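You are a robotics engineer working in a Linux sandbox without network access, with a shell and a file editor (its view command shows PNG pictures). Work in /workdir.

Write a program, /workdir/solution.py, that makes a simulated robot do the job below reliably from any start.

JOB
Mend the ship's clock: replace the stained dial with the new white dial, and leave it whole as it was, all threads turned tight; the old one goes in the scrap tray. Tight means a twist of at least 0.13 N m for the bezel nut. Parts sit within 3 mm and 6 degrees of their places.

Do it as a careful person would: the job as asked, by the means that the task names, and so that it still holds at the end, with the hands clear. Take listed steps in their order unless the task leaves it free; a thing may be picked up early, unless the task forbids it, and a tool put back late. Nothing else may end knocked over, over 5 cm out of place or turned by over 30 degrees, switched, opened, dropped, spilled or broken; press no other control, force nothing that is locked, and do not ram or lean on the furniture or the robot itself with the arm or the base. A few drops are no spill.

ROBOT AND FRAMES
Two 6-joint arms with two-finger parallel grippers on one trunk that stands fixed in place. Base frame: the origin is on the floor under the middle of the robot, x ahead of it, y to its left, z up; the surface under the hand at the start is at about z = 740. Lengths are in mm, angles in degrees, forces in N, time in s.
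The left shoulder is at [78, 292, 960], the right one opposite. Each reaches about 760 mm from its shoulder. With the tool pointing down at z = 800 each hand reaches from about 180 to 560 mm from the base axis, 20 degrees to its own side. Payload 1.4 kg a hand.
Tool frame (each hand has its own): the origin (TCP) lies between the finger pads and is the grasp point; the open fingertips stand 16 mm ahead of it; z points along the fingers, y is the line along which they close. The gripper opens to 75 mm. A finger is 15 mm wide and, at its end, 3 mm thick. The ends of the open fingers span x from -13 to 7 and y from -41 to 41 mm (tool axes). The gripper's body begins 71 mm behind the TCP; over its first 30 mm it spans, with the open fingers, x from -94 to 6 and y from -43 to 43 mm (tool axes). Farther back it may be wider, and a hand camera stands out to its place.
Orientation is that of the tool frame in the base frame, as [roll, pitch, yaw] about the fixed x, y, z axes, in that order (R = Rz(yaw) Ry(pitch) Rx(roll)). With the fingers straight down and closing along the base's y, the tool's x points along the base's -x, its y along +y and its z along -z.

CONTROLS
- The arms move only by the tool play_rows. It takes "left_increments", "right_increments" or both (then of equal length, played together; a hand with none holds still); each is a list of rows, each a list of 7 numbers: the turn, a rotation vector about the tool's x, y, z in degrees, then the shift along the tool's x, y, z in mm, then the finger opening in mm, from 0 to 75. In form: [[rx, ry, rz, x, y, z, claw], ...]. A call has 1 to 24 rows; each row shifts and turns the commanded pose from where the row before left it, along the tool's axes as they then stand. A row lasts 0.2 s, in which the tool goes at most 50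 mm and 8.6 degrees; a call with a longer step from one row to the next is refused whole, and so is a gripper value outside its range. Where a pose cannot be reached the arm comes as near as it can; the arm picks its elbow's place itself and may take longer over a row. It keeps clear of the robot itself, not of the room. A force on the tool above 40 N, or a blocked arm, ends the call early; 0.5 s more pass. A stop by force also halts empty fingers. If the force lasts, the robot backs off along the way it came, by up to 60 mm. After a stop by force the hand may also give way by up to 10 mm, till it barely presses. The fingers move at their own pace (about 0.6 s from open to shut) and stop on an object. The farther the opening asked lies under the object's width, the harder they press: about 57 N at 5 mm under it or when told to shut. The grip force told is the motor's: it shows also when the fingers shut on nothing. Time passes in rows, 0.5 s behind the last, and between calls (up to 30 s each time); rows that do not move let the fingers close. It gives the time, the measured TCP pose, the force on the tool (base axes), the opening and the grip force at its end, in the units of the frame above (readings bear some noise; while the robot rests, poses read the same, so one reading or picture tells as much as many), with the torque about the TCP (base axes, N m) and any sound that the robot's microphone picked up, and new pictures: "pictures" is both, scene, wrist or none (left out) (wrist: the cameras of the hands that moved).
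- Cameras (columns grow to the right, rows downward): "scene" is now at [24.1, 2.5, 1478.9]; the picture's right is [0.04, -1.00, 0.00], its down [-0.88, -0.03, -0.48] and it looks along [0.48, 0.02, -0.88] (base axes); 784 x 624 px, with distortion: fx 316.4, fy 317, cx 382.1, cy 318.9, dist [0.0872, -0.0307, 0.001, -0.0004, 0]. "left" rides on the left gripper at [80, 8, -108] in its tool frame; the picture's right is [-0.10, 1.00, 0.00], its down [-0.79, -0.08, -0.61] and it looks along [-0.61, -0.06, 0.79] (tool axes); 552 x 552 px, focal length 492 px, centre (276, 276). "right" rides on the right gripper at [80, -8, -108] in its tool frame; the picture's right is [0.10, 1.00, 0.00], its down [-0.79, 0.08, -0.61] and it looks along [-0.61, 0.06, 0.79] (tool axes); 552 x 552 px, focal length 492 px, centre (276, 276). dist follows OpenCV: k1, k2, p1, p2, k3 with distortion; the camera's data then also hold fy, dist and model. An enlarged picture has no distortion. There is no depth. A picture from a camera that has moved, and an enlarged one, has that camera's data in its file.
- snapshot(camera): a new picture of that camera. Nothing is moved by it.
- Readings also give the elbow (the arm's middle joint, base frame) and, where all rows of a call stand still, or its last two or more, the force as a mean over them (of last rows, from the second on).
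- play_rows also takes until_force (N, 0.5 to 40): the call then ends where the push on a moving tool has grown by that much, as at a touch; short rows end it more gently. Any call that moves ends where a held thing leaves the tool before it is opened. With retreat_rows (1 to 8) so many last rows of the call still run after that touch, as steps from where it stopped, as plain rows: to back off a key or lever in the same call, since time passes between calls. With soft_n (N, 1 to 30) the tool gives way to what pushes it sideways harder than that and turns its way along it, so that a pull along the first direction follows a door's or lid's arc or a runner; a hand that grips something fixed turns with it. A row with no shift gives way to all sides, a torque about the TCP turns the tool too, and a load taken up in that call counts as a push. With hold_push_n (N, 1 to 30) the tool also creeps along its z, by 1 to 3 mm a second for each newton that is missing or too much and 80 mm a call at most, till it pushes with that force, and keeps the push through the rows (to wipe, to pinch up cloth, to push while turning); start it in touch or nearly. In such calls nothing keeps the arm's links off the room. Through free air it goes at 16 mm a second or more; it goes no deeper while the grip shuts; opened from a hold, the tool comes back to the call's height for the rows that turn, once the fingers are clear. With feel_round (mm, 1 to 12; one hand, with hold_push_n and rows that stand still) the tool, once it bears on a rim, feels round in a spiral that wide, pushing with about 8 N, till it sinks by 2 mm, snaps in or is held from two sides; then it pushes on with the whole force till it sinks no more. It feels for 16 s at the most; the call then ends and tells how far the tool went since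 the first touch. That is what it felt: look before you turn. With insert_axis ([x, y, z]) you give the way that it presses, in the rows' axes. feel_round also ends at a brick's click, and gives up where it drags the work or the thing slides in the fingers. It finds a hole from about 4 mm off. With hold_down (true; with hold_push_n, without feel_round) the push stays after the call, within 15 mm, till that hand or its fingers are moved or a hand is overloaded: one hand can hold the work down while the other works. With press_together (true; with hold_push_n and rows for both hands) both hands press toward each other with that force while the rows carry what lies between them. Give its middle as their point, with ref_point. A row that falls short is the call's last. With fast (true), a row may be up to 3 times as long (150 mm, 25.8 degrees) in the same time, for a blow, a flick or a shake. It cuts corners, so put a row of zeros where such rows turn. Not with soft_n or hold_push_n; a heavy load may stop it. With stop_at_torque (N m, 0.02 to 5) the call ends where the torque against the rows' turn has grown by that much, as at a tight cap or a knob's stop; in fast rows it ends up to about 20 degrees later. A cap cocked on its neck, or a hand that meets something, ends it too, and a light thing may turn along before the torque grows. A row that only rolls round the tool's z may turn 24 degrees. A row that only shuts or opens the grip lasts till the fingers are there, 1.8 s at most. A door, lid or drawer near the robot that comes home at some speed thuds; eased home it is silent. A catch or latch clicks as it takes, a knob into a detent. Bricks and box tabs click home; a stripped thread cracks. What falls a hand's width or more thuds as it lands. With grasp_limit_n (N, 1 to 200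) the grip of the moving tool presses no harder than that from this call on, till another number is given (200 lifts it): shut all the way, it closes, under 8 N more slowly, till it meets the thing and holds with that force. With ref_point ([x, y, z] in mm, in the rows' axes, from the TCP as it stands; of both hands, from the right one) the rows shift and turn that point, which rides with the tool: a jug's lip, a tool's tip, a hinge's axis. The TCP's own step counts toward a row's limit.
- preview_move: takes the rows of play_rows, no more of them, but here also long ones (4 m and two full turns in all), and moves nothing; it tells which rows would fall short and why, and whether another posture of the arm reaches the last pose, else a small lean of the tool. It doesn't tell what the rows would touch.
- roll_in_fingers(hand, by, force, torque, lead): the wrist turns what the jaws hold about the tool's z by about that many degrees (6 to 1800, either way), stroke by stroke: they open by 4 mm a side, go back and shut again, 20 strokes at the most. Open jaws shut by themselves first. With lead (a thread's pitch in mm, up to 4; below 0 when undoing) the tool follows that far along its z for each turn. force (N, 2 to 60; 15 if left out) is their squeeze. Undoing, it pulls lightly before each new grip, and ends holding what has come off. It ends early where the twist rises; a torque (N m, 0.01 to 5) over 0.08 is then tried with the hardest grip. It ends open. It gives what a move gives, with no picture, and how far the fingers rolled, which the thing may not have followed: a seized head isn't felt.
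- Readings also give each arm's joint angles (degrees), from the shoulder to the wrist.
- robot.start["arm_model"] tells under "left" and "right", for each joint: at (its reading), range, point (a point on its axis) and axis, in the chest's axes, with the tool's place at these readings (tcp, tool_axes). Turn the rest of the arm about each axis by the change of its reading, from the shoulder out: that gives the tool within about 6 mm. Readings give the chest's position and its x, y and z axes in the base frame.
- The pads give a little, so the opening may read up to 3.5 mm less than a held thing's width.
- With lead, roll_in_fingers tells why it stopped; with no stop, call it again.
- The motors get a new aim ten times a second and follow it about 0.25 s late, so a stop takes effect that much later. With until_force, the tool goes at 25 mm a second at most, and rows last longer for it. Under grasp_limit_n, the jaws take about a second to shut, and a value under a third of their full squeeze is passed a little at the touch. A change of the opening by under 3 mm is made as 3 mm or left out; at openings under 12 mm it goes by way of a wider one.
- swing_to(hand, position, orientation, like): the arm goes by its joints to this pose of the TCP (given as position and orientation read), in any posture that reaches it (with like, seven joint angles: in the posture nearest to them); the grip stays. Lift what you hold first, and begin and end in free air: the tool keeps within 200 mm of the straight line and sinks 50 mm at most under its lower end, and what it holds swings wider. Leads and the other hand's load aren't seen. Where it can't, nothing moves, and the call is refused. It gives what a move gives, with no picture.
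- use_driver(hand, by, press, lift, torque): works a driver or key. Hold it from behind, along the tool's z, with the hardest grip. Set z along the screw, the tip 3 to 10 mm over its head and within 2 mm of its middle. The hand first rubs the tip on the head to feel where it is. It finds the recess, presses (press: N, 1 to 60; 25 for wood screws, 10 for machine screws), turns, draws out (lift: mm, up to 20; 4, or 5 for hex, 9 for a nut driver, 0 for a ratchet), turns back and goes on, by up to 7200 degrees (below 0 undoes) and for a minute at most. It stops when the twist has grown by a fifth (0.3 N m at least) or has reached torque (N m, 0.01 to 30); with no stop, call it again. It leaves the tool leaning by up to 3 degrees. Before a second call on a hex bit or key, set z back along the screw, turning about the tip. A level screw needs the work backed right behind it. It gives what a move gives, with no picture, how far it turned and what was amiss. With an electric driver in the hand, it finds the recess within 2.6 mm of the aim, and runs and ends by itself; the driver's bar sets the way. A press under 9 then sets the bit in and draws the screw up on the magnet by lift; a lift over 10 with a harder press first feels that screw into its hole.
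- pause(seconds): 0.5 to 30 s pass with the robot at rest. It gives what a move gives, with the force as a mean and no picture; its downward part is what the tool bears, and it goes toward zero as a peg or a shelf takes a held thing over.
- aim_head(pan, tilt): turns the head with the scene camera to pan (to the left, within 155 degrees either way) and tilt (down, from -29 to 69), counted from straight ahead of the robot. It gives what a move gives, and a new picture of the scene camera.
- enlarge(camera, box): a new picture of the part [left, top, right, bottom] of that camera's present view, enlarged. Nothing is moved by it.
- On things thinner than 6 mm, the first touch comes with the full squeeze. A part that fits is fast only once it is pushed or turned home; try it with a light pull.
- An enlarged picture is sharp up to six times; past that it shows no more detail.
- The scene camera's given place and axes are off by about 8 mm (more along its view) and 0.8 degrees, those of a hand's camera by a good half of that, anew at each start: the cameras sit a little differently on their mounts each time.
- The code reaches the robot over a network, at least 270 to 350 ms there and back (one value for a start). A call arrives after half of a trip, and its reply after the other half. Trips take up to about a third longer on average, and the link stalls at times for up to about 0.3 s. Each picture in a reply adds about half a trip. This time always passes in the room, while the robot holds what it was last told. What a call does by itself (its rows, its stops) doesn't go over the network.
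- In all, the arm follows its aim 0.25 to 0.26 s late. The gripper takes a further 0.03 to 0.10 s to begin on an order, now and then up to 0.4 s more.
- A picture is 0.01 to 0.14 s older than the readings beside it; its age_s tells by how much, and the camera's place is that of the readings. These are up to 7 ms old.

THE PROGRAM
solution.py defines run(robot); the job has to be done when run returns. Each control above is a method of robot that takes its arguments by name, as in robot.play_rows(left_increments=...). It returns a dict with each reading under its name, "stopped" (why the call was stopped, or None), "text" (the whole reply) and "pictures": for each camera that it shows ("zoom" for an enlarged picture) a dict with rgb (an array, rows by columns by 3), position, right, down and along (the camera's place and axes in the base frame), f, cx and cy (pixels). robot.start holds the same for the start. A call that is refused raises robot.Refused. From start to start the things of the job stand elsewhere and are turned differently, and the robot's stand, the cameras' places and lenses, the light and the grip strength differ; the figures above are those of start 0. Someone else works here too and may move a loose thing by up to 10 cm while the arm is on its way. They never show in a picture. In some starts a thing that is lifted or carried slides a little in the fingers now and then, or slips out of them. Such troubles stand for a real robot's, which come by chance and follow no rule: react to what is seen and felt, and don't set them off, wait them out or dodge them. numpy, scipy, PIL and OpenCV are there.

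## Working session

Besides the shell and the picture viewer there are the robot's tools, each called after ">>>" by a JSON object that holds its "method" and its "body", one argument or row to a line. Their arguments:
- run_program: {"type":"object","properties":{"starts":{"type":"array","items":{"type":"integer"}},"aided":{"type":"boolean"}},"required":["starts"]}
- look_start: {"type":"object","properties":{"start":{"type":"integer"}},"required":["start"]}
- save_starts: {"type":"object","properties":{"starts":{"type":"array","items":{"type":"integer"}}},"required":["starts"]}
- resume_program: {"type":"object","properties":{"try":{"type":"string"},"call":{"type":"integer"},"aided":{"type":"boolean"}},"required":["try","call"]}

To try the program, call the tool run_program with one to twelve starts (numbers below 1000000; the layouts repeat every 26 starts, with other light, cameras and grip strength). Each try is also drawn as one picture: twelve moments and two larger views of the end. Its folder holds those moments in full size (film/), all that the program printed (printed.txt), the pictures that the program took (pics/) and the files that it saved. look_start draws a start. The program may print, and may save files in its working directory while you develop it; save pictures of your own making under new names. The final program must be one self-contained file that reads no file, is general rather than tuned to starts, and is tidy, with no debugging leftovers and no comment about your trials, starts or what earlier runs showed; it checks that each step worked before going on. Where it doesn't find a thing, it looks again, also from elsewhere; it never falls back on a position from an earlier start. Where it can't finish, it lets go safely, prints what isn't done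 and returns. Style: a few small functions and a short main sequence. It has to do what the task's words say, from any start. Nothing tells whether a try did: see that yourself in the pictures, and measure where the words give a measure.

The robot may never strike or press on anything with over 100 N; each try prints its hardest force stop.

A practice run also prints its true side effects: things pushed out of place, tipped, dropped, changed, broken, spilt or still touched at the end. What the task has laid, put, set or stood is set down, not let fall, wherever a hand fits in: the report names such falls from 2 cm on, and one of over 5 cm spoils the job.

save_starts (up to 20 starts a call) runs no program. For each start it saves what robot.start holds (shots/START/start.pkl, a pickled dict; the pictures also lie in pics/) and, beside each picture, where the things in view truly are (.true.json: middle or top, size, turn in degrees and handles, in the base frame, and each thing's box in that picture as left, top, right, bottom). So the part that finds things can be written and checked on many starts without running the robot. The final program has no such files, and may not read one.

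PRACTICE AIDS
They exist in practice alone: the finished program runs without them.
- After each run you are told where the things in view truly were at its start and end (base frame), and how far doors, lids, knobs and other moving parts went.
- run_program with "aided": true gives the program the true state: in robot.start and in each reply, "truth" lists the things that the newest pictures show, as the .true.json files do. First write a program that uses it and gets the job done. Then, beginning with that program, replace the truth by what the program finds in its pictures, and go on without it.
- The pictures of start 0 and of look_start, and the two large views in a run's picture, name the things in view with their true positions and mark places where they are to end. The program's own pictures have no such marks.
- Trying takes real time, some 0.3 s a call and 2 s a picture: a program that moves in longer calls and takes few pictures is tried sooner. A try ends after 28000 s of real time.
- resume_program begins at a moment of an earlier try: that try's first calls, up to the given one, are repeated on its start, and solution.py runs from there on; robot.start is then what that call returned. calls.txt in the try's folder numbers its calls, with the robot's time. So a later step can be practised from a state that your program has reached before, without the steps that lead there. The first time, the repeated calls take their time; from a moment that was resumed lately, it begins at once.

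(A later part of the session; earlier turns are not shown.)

```bash
cd /workdir && ls && wc -l src/*.py dev/*.py && cat build.sh && cat src/a_geom.py src/b_shapes.py
```

```text
build.sh
dev
lay.py
mont.py
mt.py
ov.py
pics
runs
shots
solution.py
src
start0
tmp
    75 src/a_geom.py
   112 src/b_shapes.py
   127 src/c_vision.py
   220 src/d_arm.py
    64 src/e_table.py
   419 src/f_job.py
   118 src/g_nut.py
    96 src/h_main.py
    31 dev/base0.py
    28 dev/e1.py
    39 dev/e2.py
    26 dev/e3.py
    51 dev/fake.py
    12 dev/fing0.py
    21 dev/fing1.py
    51 dev/fing2.py
    11 dev/fingm.py
    49 dev/geo1.py
    16 dev/joints.py
    34 dev/kin.py
    32 dev/kin1.py
    21 dev/lib.py
    22 dev/offline.py
     8 dev/refit.py
    28 dev/t1.py
    61 dev/tail.py
   109 dev/vis.py
    21 dev/x0.py
    41 dev/x1.py
    53 dev/x2.py
    21 dev/x3.py
  2017 total
#!/bin/bash
cat src/[a-y]_*.py dev/tail.py "$@" > solution.py
"""Mend the ship's clock: take it apart, change the dial and build it up again.

The arms' readings are off by millimetres and degrees, so every part is found by fitting its
outline to a hand camera's picture, and each such fit also corrects the joint angles of that arm.
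Poses are 4 x 4 matrices in the base frame; lengths are in mm, angles in degrees.
"""
import cv2
import numpy as np
from numpy.linalg import inv, norm
from scipy.ndimage import maximum_filter1d
from scipy.optimize import lsq_linear
from scipy.spatial.transform import Rotation

TABLE = 740.0
TIP = 16.0  # the fingertips stand this far ahead of the TCP


class Trouble(Exception):
    """A step has not worked."""


# ---------------------------------------------------------------- poses

def frame(shift=(0, 0, 0), turn=(0, 0, 0)):
    T = np.eye(4)
    T[:3, :3] = cv2.Rodrigues(np.radians(np.array(turn, float)))[0]
    T[:3, 3] = shift
    return T


def unframe(T):
    return np.r_[T[:3, 3], Rotation.from_matrix(T[:3, :3]).as_rotvec(degrees=True)]


def flat(x, y, z, yaw=0):
    return frame((x, y, z), (0, 0, yaw))


def up(height):
    return frame((0, 0, height))


def apply(T, points):
    return np.asarray(points) @ T[:3, :3].T + T[:3, 3]


def bearing(vector):
    return np.degrees(np.arctan2(vector[1], vector[0]))


def yaw_of(T):
    return bearing(T[:3, 0])


def tilt_of(T):
    return np.degrees(np.arccos(np.clip(T[2, 2], -1, 1)))


def wrap(angle):
    return (angle + 180) % 360 - 180


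def polar(radius, angle):
    return radius * np.array([np.cos(np.radians(angle)), np.sin(np.radians(angle))])


def tips_at(point, heading, lean=0):
    """The tool pose with the fingertips at point, the camera facing heading and the fingers leaning that way."""
    return flat(*point, heading) @ frame(turn=(0, 180 - lean, 0)) @ up(-TIP)


def heading_of(tool):
    return bearing(tool[:3, 1]) - 90


# ---------------------------------------------------------------- the parts' shapes

def ring(x, y, radius, z, start=0, sweep=360):
    """Edge points (place and direction) on a level circle."""
    count = int(max(40, 2.5 * radius) * sweep / 360 + 1)
    cos, sin = polar(1, start + sweep * (np.arange(count) + 0.5) / count)
    return np.c_[x + radius * cos, y + radius * sin, np.full(count, z), -sin, cos, 0 * cos]


def path(*corners, gap=2.0):
    """Edge points on straight lines from corner to corner."""
    pieces = []
    for a, b in zip(np.array(corners, float), np.array(corners[1:], float)):
        count = int(norm(b - a) / gap + 1)
        pieces.append(np.c_[a + np.outer((np.arange(count) + 0.5) / count, b - a), np.tile((b - a) / norm(b - a), (count, 1))])
    return np.vstack(pieces)


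class Shape:
    """Edges, upright cylinders (x, y, radius, low, high) whose sides show, and tubes (with a bore) that hide edges."""

    def __init__(self, edges, sides=(), tubes=()):
        self.edges, self.sides, self.tubes = np.vstack(edges), list(sides), list(tubes)
        self.middle = self.edges[:, :3].mean(0)

    def __add__(self, other):
        return Shape([self.edges, other.edges], self.sides + other.sides, self.tubes + other.tubes)

    def placed(self, T):
        def shifted(x, y, radius, low, high, *bore):
            x, y, z = apply(T, (x, y, 0))
            return (x, y, radius, low + z, high + z, *bore)
        edges = np.c_[apply(T, self.edges[:, :3]), self.edges[:, 3:] @ T[:3, :3].T]
        return Shape([edges], [shifted(*s) for s in self.sides], [shifted(*t) for t in self.tubes])

    def behind(self, other):
        return Shape([self.edges], self.sides, self.tubes + other.tubes)

    def holds(self, points, margin):
        """Which points lie in the tubes, widened by margin."""
        inside = np.zeros(points.shape[:-1], bool)
        for x, y, radius, low, high, bore in self.tubes:
            off = (points[..., 0] - x) ** 2 + (points[..., 1] - y) ** 2
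            inside |= ((off < (radius + margin) ** 2) & (off >= (bore and max(0, bore - margin)) ** 2)
                       & (points[..., 2] > low - 0.01) & (points[..., 2] < high - 0.3))
        return inside

    def seen(self, T):
        """The edge points that a camera sees, if T is the shape's pose in its frame."""
        eye, edges = inv(T)[:3, 3], [self.edges]
        for x, y, radius, low, high in self.sides:
            away = eye[:2] - (x, y)
            for sign in (-1, 1):
                foot = polar(radius, bearing(away) + sign * np.degrees(np.arccos(min(1, radius / norm(away))))) + (x, y)
                edges.append(path((*foot, low), (*foot, high), gap=np.clip((high - low) / 8, 0.7, 3)))
        edges = np.vstack(edges)
        rays = eye - edges[:, :3]
        rays = edges[:, None, :3] + (rays / norm(rays, axis=1)[:, None])[:, None] * np.r_[0:16:0.8, 16:110:2.5][:, None]
        return edges[~self.holds(rays, -0.3).any(1)]


def fingers(opening):
    """The outline of both fingers in the tool frame."""
    one = np.vstack([path((6.85, 2.26, 16.1), (6.7, 7.4, -11.55), (6.5, 16.55, -32.85)),
                     path((4.7, 0.13, 15.7), (-4.4, 0.18, 15.7), (-16.7, 0.14, 1.95), (-26.4, 0.72, -9)),
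                     path((5.96, 0.08, 15.5), (6.4, 2.3, 16.07), gap=0.6)]) + [0, opening / 2, 0, 0, 0, 0]
    return Shape([one, one * [1, -1, 1, 1, -1, 1]])


FINGER_HULLS = (np.array([(6.4, 0, 16), (6.9, 2.3, 16.1), (-4.4, 0, 16), (6.7, 7.4, -11.5), (8, 0, -11.5), (-27, 0, -9)]),
                np.array([(6.7, 7.4, -11.5), (8, 0, -11.5), (-27, 0, -9), (6.5, 34, -70), (10, 0, -70), (-72, 0, -70)]))
PALM = np.array([(6, -70, -58), (6, 70, -58), (6, -70, -110), (6, 70, -110)])


def hand_points(opening):
    """Points all over the fingers, the body, the camera and its line of sight, in the tool frame."""
    points = [(x, side * (opening / 2 + y), TIP - h) for h in range(0, 110, 5) for x in np.arange(7, -8 - 0.9 * h, -6)
              for y in (0, 2.5 + 0.3 * h) for side in (-1, 1)]
    points += [(x, y, -80) for x in range(20, 111, 15) for y in (-30, 0, 30)]
    return np.array(points + [(80 * k, 0, TIP - 124 * k) for k in np.arange(0.2, 1, 0.05)])


def clock_hand(height, bore, *blade):
    """A hand along x: its hub, and a blade with these corners (length, half width)."""
    outline = [path(*[(x, side * y, 1.2) for x, y in blade], gap=0.8) for side in (-1, 1)]
    return Shape([ring(0, 0, 6, height - 0.2), ring(0, 0, 6.05, 0.2), ring(0, 0, bore, height), *outline],
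                 [(0, 0, 6.05, 1, height)], [(0, 0, 6, 0, height, 0)])


# The clock's frame: origin on the table under the arbor, y towards XII. A part's origin is under its middle.
POST_ANGLES = (30, 150, 270)
POSTS = [polar(71, a) for a in POST_ANGLES]
DOTS = [polar(36, a) for a in (20, 140, 260)] + [(6.5, 18.6), (-16, -6), (15, -18.5)]
CASE = Shape([ring(0, 0, 70.2, 3.8, a + 10, 100) for a in POST_ANGLES]
             + [ring(*p, 11.1, 3.8, a - 80, 160) for p, a in zip(POSTS, POST_ANGLES)]
             + [ring(0, 82.7, 10, 3.8, -30, 240), ring(0, 82.7, 5, 3.8), ring(0, 0, 59.7, 43.9), ring(0, 0, 46, 44.1)]
             + [ring(*p, 3, 44.1)[::2] for p in DOTS] + [ring(*p, 4, 69.8)[::2] for p in POSTS],
             [(0, 0, 60, 10, 43)] + [side for p in POSTS for side in ((*p, 4.05, 8, 68), (*p, 2.45, 72, 85))],
             [(0, 0, 69.3, 0, 3.5, 0), (0, 0, 59.8, 0, 44, 0), (0, 82.7, 9.5, 0, 3.5, 5.5)]
             + [tube for p in POSTS for tube in ((*p, 4.1, 0, 70, 0), (*p, 2.4, 70, 86, 0))])
DIAL = Shape([ring(0, 0, 48, 11.3), ring(0, 0, 44.9, 10.8), ring(0, 0, 5.25, 1.5)], [],
             [(0, 0, 48, 0, 11, 45), (0, 0, 48, -1.6, 1.5, 5.3)])
HOUR = clock_hand(9, 3.1, (6, 1.3), (15, 1.2), (17.8, 4.1), (21, 4.1), (29, 0))
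MINUTE = clock_hand(8, 1.75, (6, 1.5), (28, 1.9), (40, 0.2))
BEZEL = Shape([ring(0, 0, 59.9, 30.7), ring(0, 0, 53.4, 30.8), ring(0, 0, 60.05, 1.2)]
              + [ring(*p, 9, 31.7, a - 90, 180) for p, a in zip(POSTS, POST_ANGLES)], [(0, 0, 60, 2, 30)],
              [(0, 0, 59.8, 0, 30.7, 53.5)] + [(*(k * p), 8.5, 26, 31.5, 0) for p in POSTS for k in (0.88, 1)])
NUT = Shape([ring(0, 0, 9.8, 13), ring(0, 0, 9.8, 4), ring(0, 0, 2.75, 13)], [], [(0, 0, 9.75, 4, 13, 0), (0, 0, 6, 0, 4, 0)])
TRAY = Shape([path((-60, 74.5, 16), (60, 74.5, 16))], [], [(x, 72, 5, 0, 16, 0) for x in range(-72, 72, 9)])
TRAY = sum((TRAY.placed(flat(0, 0, 0, a)) for a in (90, 180, 270)), TRAY)
```

```bash
cd /workdir && cat src/d_arm.py
```

```text
# ---------------------------------------------------------------- an arm

JOINTS = [0, 1, 3, 4, 5, 6]
PLAY = 0.15  # the first joint trails its motor by up to this angle
SAFE = TABLE + 140  # with the fingertips this high, they and their load clear everything
SHELF = (165, 868)  # the robot keeps its hands out of the space behind this x and under this z
BULK = np.array([(x, y, z) for y in (-46, 46) for x, z in [(7, 16), (7, -90), *np.linspace((-7, 0), (-94, -71), 15), (-7, 16)]]
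                + [(90, 0, -75), (115, 0, -100)])


class Arm:
    """One arm, moved in true poses: its readings are corrected by joint offsets that come from pictures."""

    def __init__(self, robot, side):
        self.robot, self.side = robot, side
        model, chest = robot.start['arm_model'][side], frame(robot.start['chest position'])
        chest[:3, :3] = np.array(robot.start['chest axes']).T
        self.zero, self.limits = np.array(model['at'])[JOINTS], np.array(model['range'])[JOINTS]
        self.pivots = apply(chest, model['point'])[JOINTS]
        self.axes = np.array([chest[:3, :3] @ model['axis'][j] / norm(model['axis'][j]) for j in JOINTS])
        self.tool = chest @ frame(model['tcp'], Rotation.from_matrix(np.array(model['tool_axes']).T).as_rotvec(degrees=True))
        self.base = self.pivots[0, :2]
        self.offset, self.way, self.lag, self.q, self.claw = np.zeros(6), np.zeros(6), 0.0, self.zero, 75.0
        self.heard = ''
        self.note(robot.start)
        self.aim, self.rows = self.read, []
        self.lens = View(robot.start['pictures'][side])
        self.mount = inv(self.read) @ self.lens.camera

    def forward(self, q):
        return self.chain(q)[0]

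    def chain(self, q, point=(0, 0, 0)):
        """The tool's pose, and how a degree of each joint shifts a point in its frame (mm) and turns it (quarter degrees)."""
        T, axes, pivots = np.eye(4), [], []
        for axis, pivot, angle in zip(self.axes, self.pivots, q - self.zero):
            axes.append(T[:3, :3] @ axis)
            pivots.append(apply(T, pivot))
            step = frame(turn=axis * angle)
            step[:3, 3] = pivot - step[:3, :3] @ pivot
            T = T @ step
        T = T @ self.tool
        return T, np.vstack([np.radians(np.cross(axes, apply(T, point) - pivots)).T, 4 * np.array(axes).T])

    def outward(self, point):
        return bearing(point[:2] - self.base)

    def inverse(self, T, q=None):
        """The joint angles for a pose, and how far they miss it."""
        if q is None:
            q = np.array([self.outward(T[:, 3]) * self.axes[0, 2], 35, 85, 55, 90, 0])
            q[5] = wrap(heading_of(T) - heading_of(self.forward(q))) * np.sign(self.axes[5, 2])
        for _ in range(20):
            now, J = self.chain(q)
            miss = np.r_[T[:3, 3] - now[:3, 3], 4 * unframe(T @ inv(now))[3:]]
            if norm(miss) < 0.01:
                break
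            step = np.linalg.solve(J.T @ J + 0.01 * np.eye(6), J.T @ miss)
            q = q + step * min(1, 15 / abs(step).max())
        return q, norm(miss)

    def room(self, T):
        """What is left at this pose, in degrees to a joint's end or mm to the robot's shelf; below 0 it is out of reach."""
        if norm(T[:2, 3] - self.base) > 640:
            return -99
        q, miss = self.inverse(T)
        q = q - self.offset
        shelf = (apply(self.forward(q), BULK)[:, [0, 2]] - SHELF).max(1).min()
        return -miss if miss > 0.5 else min((q - self.limits[:, 0]).min(), (self.limits[:, 1] - q).min(), q[2] - 28, shelf)

    def note(self, reply):
        self.reply, self.width = reply, reply[self.side + '_width']
        self.heard += ''.join(line for line in reply['text'].splitlines() if line.startswith('heard'))
        turn = Rotation.from_euler('xyz', reply[self.side + '_orientation'], degrees=True)
        self.read = frame(reply[self.side + '_position'], turn.as_rotvec(degrees=True))
        q = self.inverse(self.read, np.array(reply[self.side + '_joint angles'])[JOINTS])[0]
        self.lag, self.q = np.clip(self.lag + self.q[0] - q[0], -PLAY, PLAY), q

    def pose(self, change=0):
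        return self.forward(self.q + self.offset + [self.lag, 0, 0, 0, 0, 0] + change)

    def aimed(self):
        return self.inverse(self.aim)[0]

    def queue(self, q1, shares, straight=True):
        """Add rows from the present aim to these joint angles, one for each share of the way."""
        q0, a, b = self.aimed(), self.aim[:3, 3], self.forward(q1)[:3, 3]
        for share in shares:
            T = self.forward(q0 + (q1 - q0) * share)
            if straight:
                T[:3, 3] = a + (b - a) * share
            step = unframe(inv(self.aim) @ T).tolist()
            self.rows.append([*step[3:], *step[:3], float(self.claw)])
            self.aim = T
        self.way = np.where(abs(q1 - q0) > 0.04, np.sign(q1 - q0), self.way)

    def toward(self, T, speed=40.0, turn=8.0, straight=True):
        """Add rows to a true pose, of at most speed mm and turn degrees each."""
        q0, q1 = self.aimed(), self.inverse(T)[0] - self.offset
        poses = [self.forward(q0 + (q1 - q0) * k / 4) for k in range(5)]
        steps = np.array([unframe(inv(a) @ b) for a, b in zip(poses, poses[1:])])
        count = int(4 * max(norm(steps[:, :3], axis=1).max() / speed, norm(steps[:, 3:], axis=1).max() / turn)) + 1
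        self.queue(q1, np.arange(1, count + 1) / count, straight)

    def along(self, poses, lead=0):
        """Add a row for each true pose, with the joints aimed off it by lead."""
        for T in poses:
            self.queue(self.inverse(T)[0] - self.offset + lead, [1])

    def rub(self):
        """Add rows in which the wrist leads the fingertips round in a shrinking spiral."""
        q = self.aimed()
        for k, size in enumerate([*np.linspace(1.6, 0.5, 22), 0]):
            self.queue(q + np.r_[0, 0, 0, polar(size, 50 * k), size * np.sin(1.4 * k)], [1])

    def wait(self, count=1, claw=None):
        self.claw = self.claw if claw is None else claw
        self.rows += [[0, 0, 0, 0, 0, 0, float(self.claw)]] * count

    def play(self, **options):
        """Play the rows that have been added; tells whether they all ran."""
        rows, self.rows = self.rows, []
        for first in range(0, len(rows), 24):
            self.note(self.robot.play_rows(**{self.side + '_increments': rows[first:first + 24]}, **options))
            if self.reply['stopped'] or 'out of reach' in self.reply['text']:
                self.aim = self.read
                return False
        return True

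    def go(self, **options):
        if not self.play(**options):
            raise Trouble(self.reply['stopped'] or 'a pose was out of reach')

    def move(self, T, speed=25.0):
        self.toward(T, speed)
        self.wait()
        self.go()

    def slide(self, height):
        """Move the aim straight up or down, slowly."""
        self.queue(self.inverse(up(height) @ self.aim)[0], [0.3, 0.7, 1, 1])
        self.go()

    def aloft(self, T):
        """T raised to the safe height, and drawn in as far as the arm's reach asks."""
        T = up(max(0, SAFE - apply(T, (0, 0, TIP))[2])) @ T
        inward = flat(*polar(-8, self.outward(T[:, 3])), 0)
        return next((far for far in (np.linalg.matrix_power(inward, k) @ T for k in range(16)) if self.room(far) > 2), T)

    def travel(self, T):
        """Up, across and down to T."""
        self.toward(self.aloft(self.forward(self.aimed() + self.offset)), 30)
        self.toward(self.aloft(T), straight=False)
        self.move(T, 30)

    def ease(self, T, point=(0, 0, TIP)):
        """A short, slow step that brings a point of the tool to its place at T.

        Friction would swallow the order of a big joint that turns back, so these only go on as they last went.
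        """
        now, J = self.pose(), self.chain(self.q + self.offset, point)[1]
        miss = np.r_[apply(T, point) - apply(now, point), 4 * unframe(T @ inv(now))[3:]]
        weight = np.array([5, 5, 1, 0.4, 0.4, 0.6])
        way = self.way * [1, 1, 1, 1, 0, 0] * (norm(miss[:2]) < 5)
        bounds = np.where(way > 0, 0, -np.inf), np.where(way < 0, 0, np.inf)
        step = lsq_linear(J * weight[:, None], miss * weight, bounds, 'bvls').x
        self.queue(self.aimed() + step, np.sin(np.radians([18, 36, 54, 72, 90])))
        self.go()

    def grip(self, claw, **options):
        self.wait(2, claw)
        self.go(**options)
        return self.width

    def look(self, point=None, size=0):
        """A new picture; with a point, an enlarged one of size mm around it."""
        if point is None:
            view = View(self.robot.snapshot(camera=self.side)['pictures'][self.side])
        else:
            point, full = apply(inv(self.pose() @ self.mount), point), len(self.lens.rgb)
            side = int(np.clip(max(size, 70) * self.lens.f / point[2], full / 5, full))
            left, top = np.clip(self.lens.pixels(point) - side / 2, 0, full - side).astype(int).tolist()
            view = View(self.robot.enlarge(camera=self.side, box=[left, top, left + side, top + side])['pictures']['zoom'])
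        margin = int(2 + 2 * view.f / self.lens.f)
        for sign in (-1, 1):
            for hull in FINGER_HULLS:
                view.cover(apply(inv(self.mount), (hull + [0, self.width / 2, 0]) * [1, sign, 1]), margin)
        view.cover(apply(inv(self.mount), PALM), margin)
        return view

    def find_mount(self):
        """Measure how the camera sits on the hand from the outline of the fingers."""
        view = View(self.robot.snapshot(camera=self.side)['pictures'][self.side])
        given = inv(view.camera) @ self.read
        quality, x = locate(view, fingers(self.width), lambda x: frame(x[:3], x[3:]) @ given, [6, 6, 8, 0.4, 0.4, 0.4], 12,
                            [(0, 0, z) for z in range(-16, 17, 4)], 2)
        self.mount = inv(frame(x[:3], x[3:]) @ given)
        return quality

    def sight(self, view, shape, place, loose=(0.3, 0.2), drift=0.3, span=6, variants=((),), tries=1):
        """Fit a thing that lies level near place (give or take loose: mm, degrees), and the joint offsets with it."""
        def moved(x):
            return place @ flat(x[1], x[2], 0, x[0])
        quality, x = locate(view, shape, lambda x: inv(self.pose(x[3:]) @ self.mount) @ moved(x),
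                            [loose[1], loose[0], loose[0]] + [drift] * 6, span, variants, tries)
        if quality < 0.6:
            return None
        self.offset = self.offset + x[3:]
        return moved(x)

    def find(self, view, shape, guess, loose, span, turns=(0,), heights=(0,)):
        """Fit a thing near guess, give or take loose: mm sideways, mm in height, degrees of tilt and degrees of turn."""
        def moved(x):
            return guess @ flat(*x[1:4], x[0]) @ frame(turn=(*x[4:], 0))
        eye = inv(self.pose() @ self.mount)
        quality, x = locate(view, shape, lambda x: eye @ moved(x), np.array(loose)[[3, 0, 0, 1, 2, 2]], span,
                            [(turn, 0, 0, z) for turn in turns for z in heights], 4)
        return moved(x) if quality > 0.55 else None
```

```bash
cd /workdir && cat src/c_vision.py src/e_table.py
```

```text
# ---------------------------------------------------------------- fitting outlines to pictures

class View:
    """A picture, its colour gradients and the pixels that no finger covers."""

    def __init__(self, picture):
        self.rgb, self.f = picture['rgb'], picture['f']
        self.centre = np.array([picture['cx'], picture['cy']]) - 0.5
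        self.camera = frame(picture['position'])
        axes = np.array([picture[k] for k in ('right', 'down', 'along')]).T
        self.camera[:3, :3] = Rotation.from_matrix(axes).as_matrix()
        r, g, b = cv2.split(np.log(cv2.GaussianBlur(self.rgb.astype(np.float32), (0, 0), 0.8) + 20))
        self.colour = np.dstack([(r + g + b) / 3, 2 * (r - g), 0.75 * (r + g - 2 * b)])
        self.gx = cv2.Sobel(self.colour, cv2.CV_32F, 1, 0) / 8
        self.gy = cv2.Sobel(self.colour, cv2.CV_32F, 0, 1) / 8
        self.free = np.ones(self.rgb.shape[:2], np.uint8)

    def pixels(self, points):
        return points[..., :2] / np.maximum(points[..., 2:], 1) * self.f + self.centre

    def cover(self, points, margin):
        """Mark the hull of these points (camera frame) as hidden."""
        hull = cv2.convexHull(np.clip(self.pixels(points), -8000, 8000).round().astype(np.int32))
        cv2.fillConvexPoly(self.free, hull, 0)
        cv2.polylines(self.free, [hull], True, 0, 2 * margin + 1)

    def shows(self, uv):
        height, width = self.free.shape
        col, row = np.clip(uv, 0, [width - 1, height - 1]).astype(int).T
        return (uv > 3).all(1) & (uv < [width - 4, height - 4]).all(1) & (self.free[row, col] > 0)

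    def project(self, T, edges):
        """The pixels of edge points, and the edges' normals in the picture."""
        points = apply(T, edges[:, :3])
        uv = self.pixels(points)
        along = self.pixels(points + 0.1 * edges[:, 3:] @ T[:3, :3].T) - uv
        return uv, along[:, ::-1] * [-1, 1] / (norm(along, axis=1)[:, None] + 1e-9)

    def match(self, uv, normals, reach):
        """How far along each normal the best edge lies, and how clear it is."""
        steps = np.arange(-2 * reach, 2 * reach + 1) / 2
        slope = 0
        for side in (-1.5, 0, 1.5):
            at = (uv + side * normals[:, ::-1] * [1, -1])[:, None] + normals[:, None] * steps[:, None]
            gx, gy = (cv2.remap(g, at.astype(np.float32), None, cv2.INTER_LINEAR) for g in (self.gx, self.gy))
            slope = slope + (gx * normals[:, None, :1] + gy * normals[:, None, 1:]) / 3
        g = norm(slope, axis=2)
        peak = np.pad((g[:, 1:-1] >= g[:, 2:]) & (g[:, 1:-1] > g[:, :-2]), ((0, 0), (1, 1)))
        k = np.argmax(peak * g / (g + 0.08) * np.exp(-0.5 * (steps / (0.6 * reach)) ** 2), 1).clip(1, len(steps) - 2)
        i = np.arange(len(k))
        a, b, c = g[i, k - 1], g[i, k], g[i, k + 1]
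        offset = steps[k] + 0.25 * np.clip((a - c) / np.minimum(a - 2 * b + c, -1e-6), -1, 1)
        return offset, peak[i, k] * b ** 2 / (b ** 2 + 0.03 ** 2)


def search(view, shape, guesses, span):
    """Slide each guessed pose (camera frame) over the picture by up to span mm; returns scores and poses."""
    depth = apply(guesses[0], shape.middle)[2]
    span = span * view.f / depth
    step = int(np.clip(span / 25 + 1.5, 2, 5))
    total = np.sqrt((view.gx ** 2 + view.gy ** 2).sum(2)) + 1e-6
    maps = []
    for cos, sin in polar(1, np.arange(8) * 22.5).T.astype(np.float32):
        g = norm(view.gx * cos + view.gy * sin, axis=2)
        m = cv2.dilate((g / total) ** 6 * g / (g + 0.04), np.ones((2 * step - 1,) * 2))
        maps.append(np.pad(np.where(view.free, cv2.GaussianBlur(m, (0, 0), 0.6 * step), 0.3), 1, constant_values=0.3))
    maps, shifts, found = np.array(maps, np.float32), np.arange(-int(span / step), span / step + 0.1).astype(int) * step, []
    for T in guesses:
        edges = shape.seen(T)
        uv, normals = view.project(T, edges[::len(edges) // 400 + 1])
        way = np.round(bearing(normals.T) / 22.5).astype(int) % 8
        cols, rows = (np.clip(uv[:, [k]].round().astype(int) + 1 + shifts, 0, maps.shape[2 - k] - 1) for k in (0, 1))
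        score = maps[way[:, None, None], rows[:, :, None], cols[:, None, :]].mean(0)
        row, col = np.unravel_index(score.argmax(), score.shape)
        found.append((score.max(), frame(np.array([shifts[col], shifts[row], 0]) * depth / view.f) @ T))
    return found


def fit(view, shape, pose, sigma, x, T):
    """From x and T on, find the x (0 give or take sigma) for which pose(x) lays the shape on the picture's edges.

    Returns the share of the visible outline that has an edge under it, and x.
    """
    prior = np.diag(np.array(sigma, float) ** -2)
    for reach in (0, 0, 8, 6, 4, 3, 2, 2):
        edges = shape.seen(T)
        edges = edges[view.shows(view.project(T, edges)[0])]
        if len(edges) < 12:
            return 0.0, x
        uv, normals = view.project(T, edges)
        offset, weight = view.match(uv, normals, reach) if reach else (0, np.ones(len(uv)))
        here, *moved = (((view.pixels(apply(pose(x + d), edges[:, :3])) - uv) * normals).sum(1)
                        for d in np.vstack([0 * x, 1e-3 * np.eye(len(x))]))
        J, step = (np.array(moved) - here).T / 1e-3, 0 * x
        for _ in range(6):
            miss = offset - here - J @ step
            w = weight / (1 + (miss / (0.2 * reach + 0.2)) ** 2) ** 2 / 3 if reach else weight
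            step = np.linalg.solve(J.T @ (J * w[:, None]) + prior, J.T @ (w * (offset - here)) - prior @ x)
        x = x + step
        T = pose(x)
    return float(np.mean(weight * (abs(miss) < 1.3))), x


def locate(view, shape, pose, sigma, span, variants=((),), tries=1):
    """Search and fit. Each variant is an x to begin the search with; the best few are fitted."""
    starts = [np.pad(np.array(x, float), (0, len(sigma) - len(x))) for x in variants]
    found = sorted(zip(search(view, shape, [pose(x) for x in starts], span), starts), key=lambda item: -item[0][0])
    return max((fit(view, shape, pose, sigma, x, T) for (_, T), x in found[:tries]), key=lambda result: result[0])


def dial_turn(view, T, widest):
    """By how much, up to widest, the dial's numerals and ticks are turned from its pose T (camera frame)."""
    angles = np.arange(1440) / 4

    def ink(radii):
        uv = view.pixels(apply(T, np.array([np.c_[polar(r, angles).T, 0 * angles + 1.5] for r in radii])))
        light = cv2.remap(view.colour[..., 0], uv.astype(np.float32), None, cv2.INTER_LINEAR).mean(0)
        dark = (maximum_filter1d(light, 90, mode='wrap') - light) * (shown := view.shows(uv.reshape(-1, 2)).reshape(len(radii), -1).all(0))
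        return (dark - dark.sum() / max(1, shown.sum())) * shown

    widths = np.array([2.2, 4.4, 6.5, 8.7, 4, 6.2, 8.3, 10.5, 6.2, 4, 6.2, 8.3])
    numerals = (abs(wrap(angles[:, None] - 60 + 30 * np.arange(12))) < 0.8 * widths).any(1)
    turns, dark = np.arange(-widest, widest, 0.25), ink(np.arange(29, 37))
    turn = turns[np.argmax([np.roll(numerals, int(4 * t)) @ dark for t in turns])]
    return turn + np.angle(ink(np.arange(41.3, 43.3, 0.5)) @ np.exp(60j * np.radians(angles - turn)), deg=True) / 60


# ---------------------------------------------------------------- the table, as the scene camera sees it

CELL = 2.0
PLAN = np.stack(np.meshgrid(np.arange(150, 850, CELL), np.arange(-450, 600, CELL), TABLE, indexing='ij'), -1)[:, :, 0]
WOOD, WHITE, RED = (0.8, 0.38), (0.34, -0.1), (1.65, 0.42)  # tints, counted from the mat's


def near(pose, radius):
    return norm(PLAN[..., :2] - pose[:2, 3], axis=2) < radius


def margin_of(mask):
    return CELL * cv2.distanceTransform(np.pad(mask, 1).astype(np.uint8), cv2.DIST_L2, 5)[1:-1, 1:-1]


def blobs(mask):
    """The convex hull, as a mask, of each patch of a mask; the largest first."""
    outlines = cv2.findContours(mask.astype(np.uint8), cv2.RETR_EXTERNAL, cv2.CHAIN_APPROX_SIMPLE)[0]
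    for hull in sorted(map(cv2.convexHull, outlines), key=cv2.contourArea, reverse=True)[:30]:
        yield cv2.fillConvexPoly(np.zeros(mask.shape, np.uint8), hull, 1) > 0


class Survey:
    """A plan of the table's colours."""

    def __init__(self, robot, correction):
        self.view = View(robot.enlarge(camera='scene', box=[162, 160, 622, 500])['pictures']['zoom'])
        self.eye = inv(correction @ self.view.camera)
        uv = self.view.pixels(apply(self.eye, PLAN)).astype(np.float32)
        colour = cv2.remap(self.view.colour, uv, None, cv2.INTER_LINEAR, borderMode=cv2.BORDER_REPLICATE)
        tint = colour - np.median(colour[colour[..., 1] < np.percentile(colour[..., 1], 10) + 0.15], 0)
        self.mat, wood, self.red, grey = (norm(tint[..., 1:] - shade, axis=2) < width
                                          for shade, width in (((0, 0), 0.19), (WOOD, 0.17), (RED, 0.6), (WHITE, 0.15)))
        self.white = grey & (tint[..., 0] > 0)
        self.things = cv2.morphologyEx((~self.mat & ~wood).astype(np.uint8), cv2.MORPH_OPEN, np.ones((4, 4))) > 0
        self.area = next(blobs(self.mat))
        self.brass = self.area & (tint[..., 2] > 0.2) & ~self.red & ~wood
        leaflets = [blob for blob in blobs(self.white & ~self.area) if blob.sum() * CELL ** 2 > 15000]
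        self.leaflets = sum(leaflets, np.zeros_like(self.mat))
        self.slope = TABLE + 3 * (margin_of(self.leaflets) - margin_of(~self.leaflets) + 10)

    def disc(self, mask, radius, clear):
        """The place on the table where a mask best fills a disc, and leaves a band empty from clear on."""
        off = CELL * np.hypot(*np.ogrid[-70:71, -70:71])
        inner, band = off < radius, (off > clear) & (off < clear + 15)
        score = cv2.filter2D(mask.astype(np.float32), -1, inner / inner.sum() - band / band.sum(), borderType=cv2.BORDER_CONSTANT)
        if score.max() < 0.25:
            raise Trouble('a thing is not in sight')
        return flat(*PLAN[score > 0.97 * score.max()].mean(0))

    def find(self, shape, guess, turns, span):
        def moved(x):
            return guess @ flat(x[1], x[2], 0, x[0])
        return moved(locate(self.view, shape, lambda x: self.eye @ moved(x), [200, 50, 50], span, [(t,) for t in turns], 3)[1])

    def blueness(self, points):
        col, row = self.view.pixels(apply(self.eye, points)).round().astype(int).T
        return -self.view.colour[row, col, 2].mean()

    def hits_leaflet(self, points):
        cells = np.clip((points[:, :2] - PLAN[0, 0, :2]) / CELL, 0, np.array(self.mat.shape) - 1).astype(int)
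        return (self.slope[tuple(cells.T)] > points[:, 2]).any()
```

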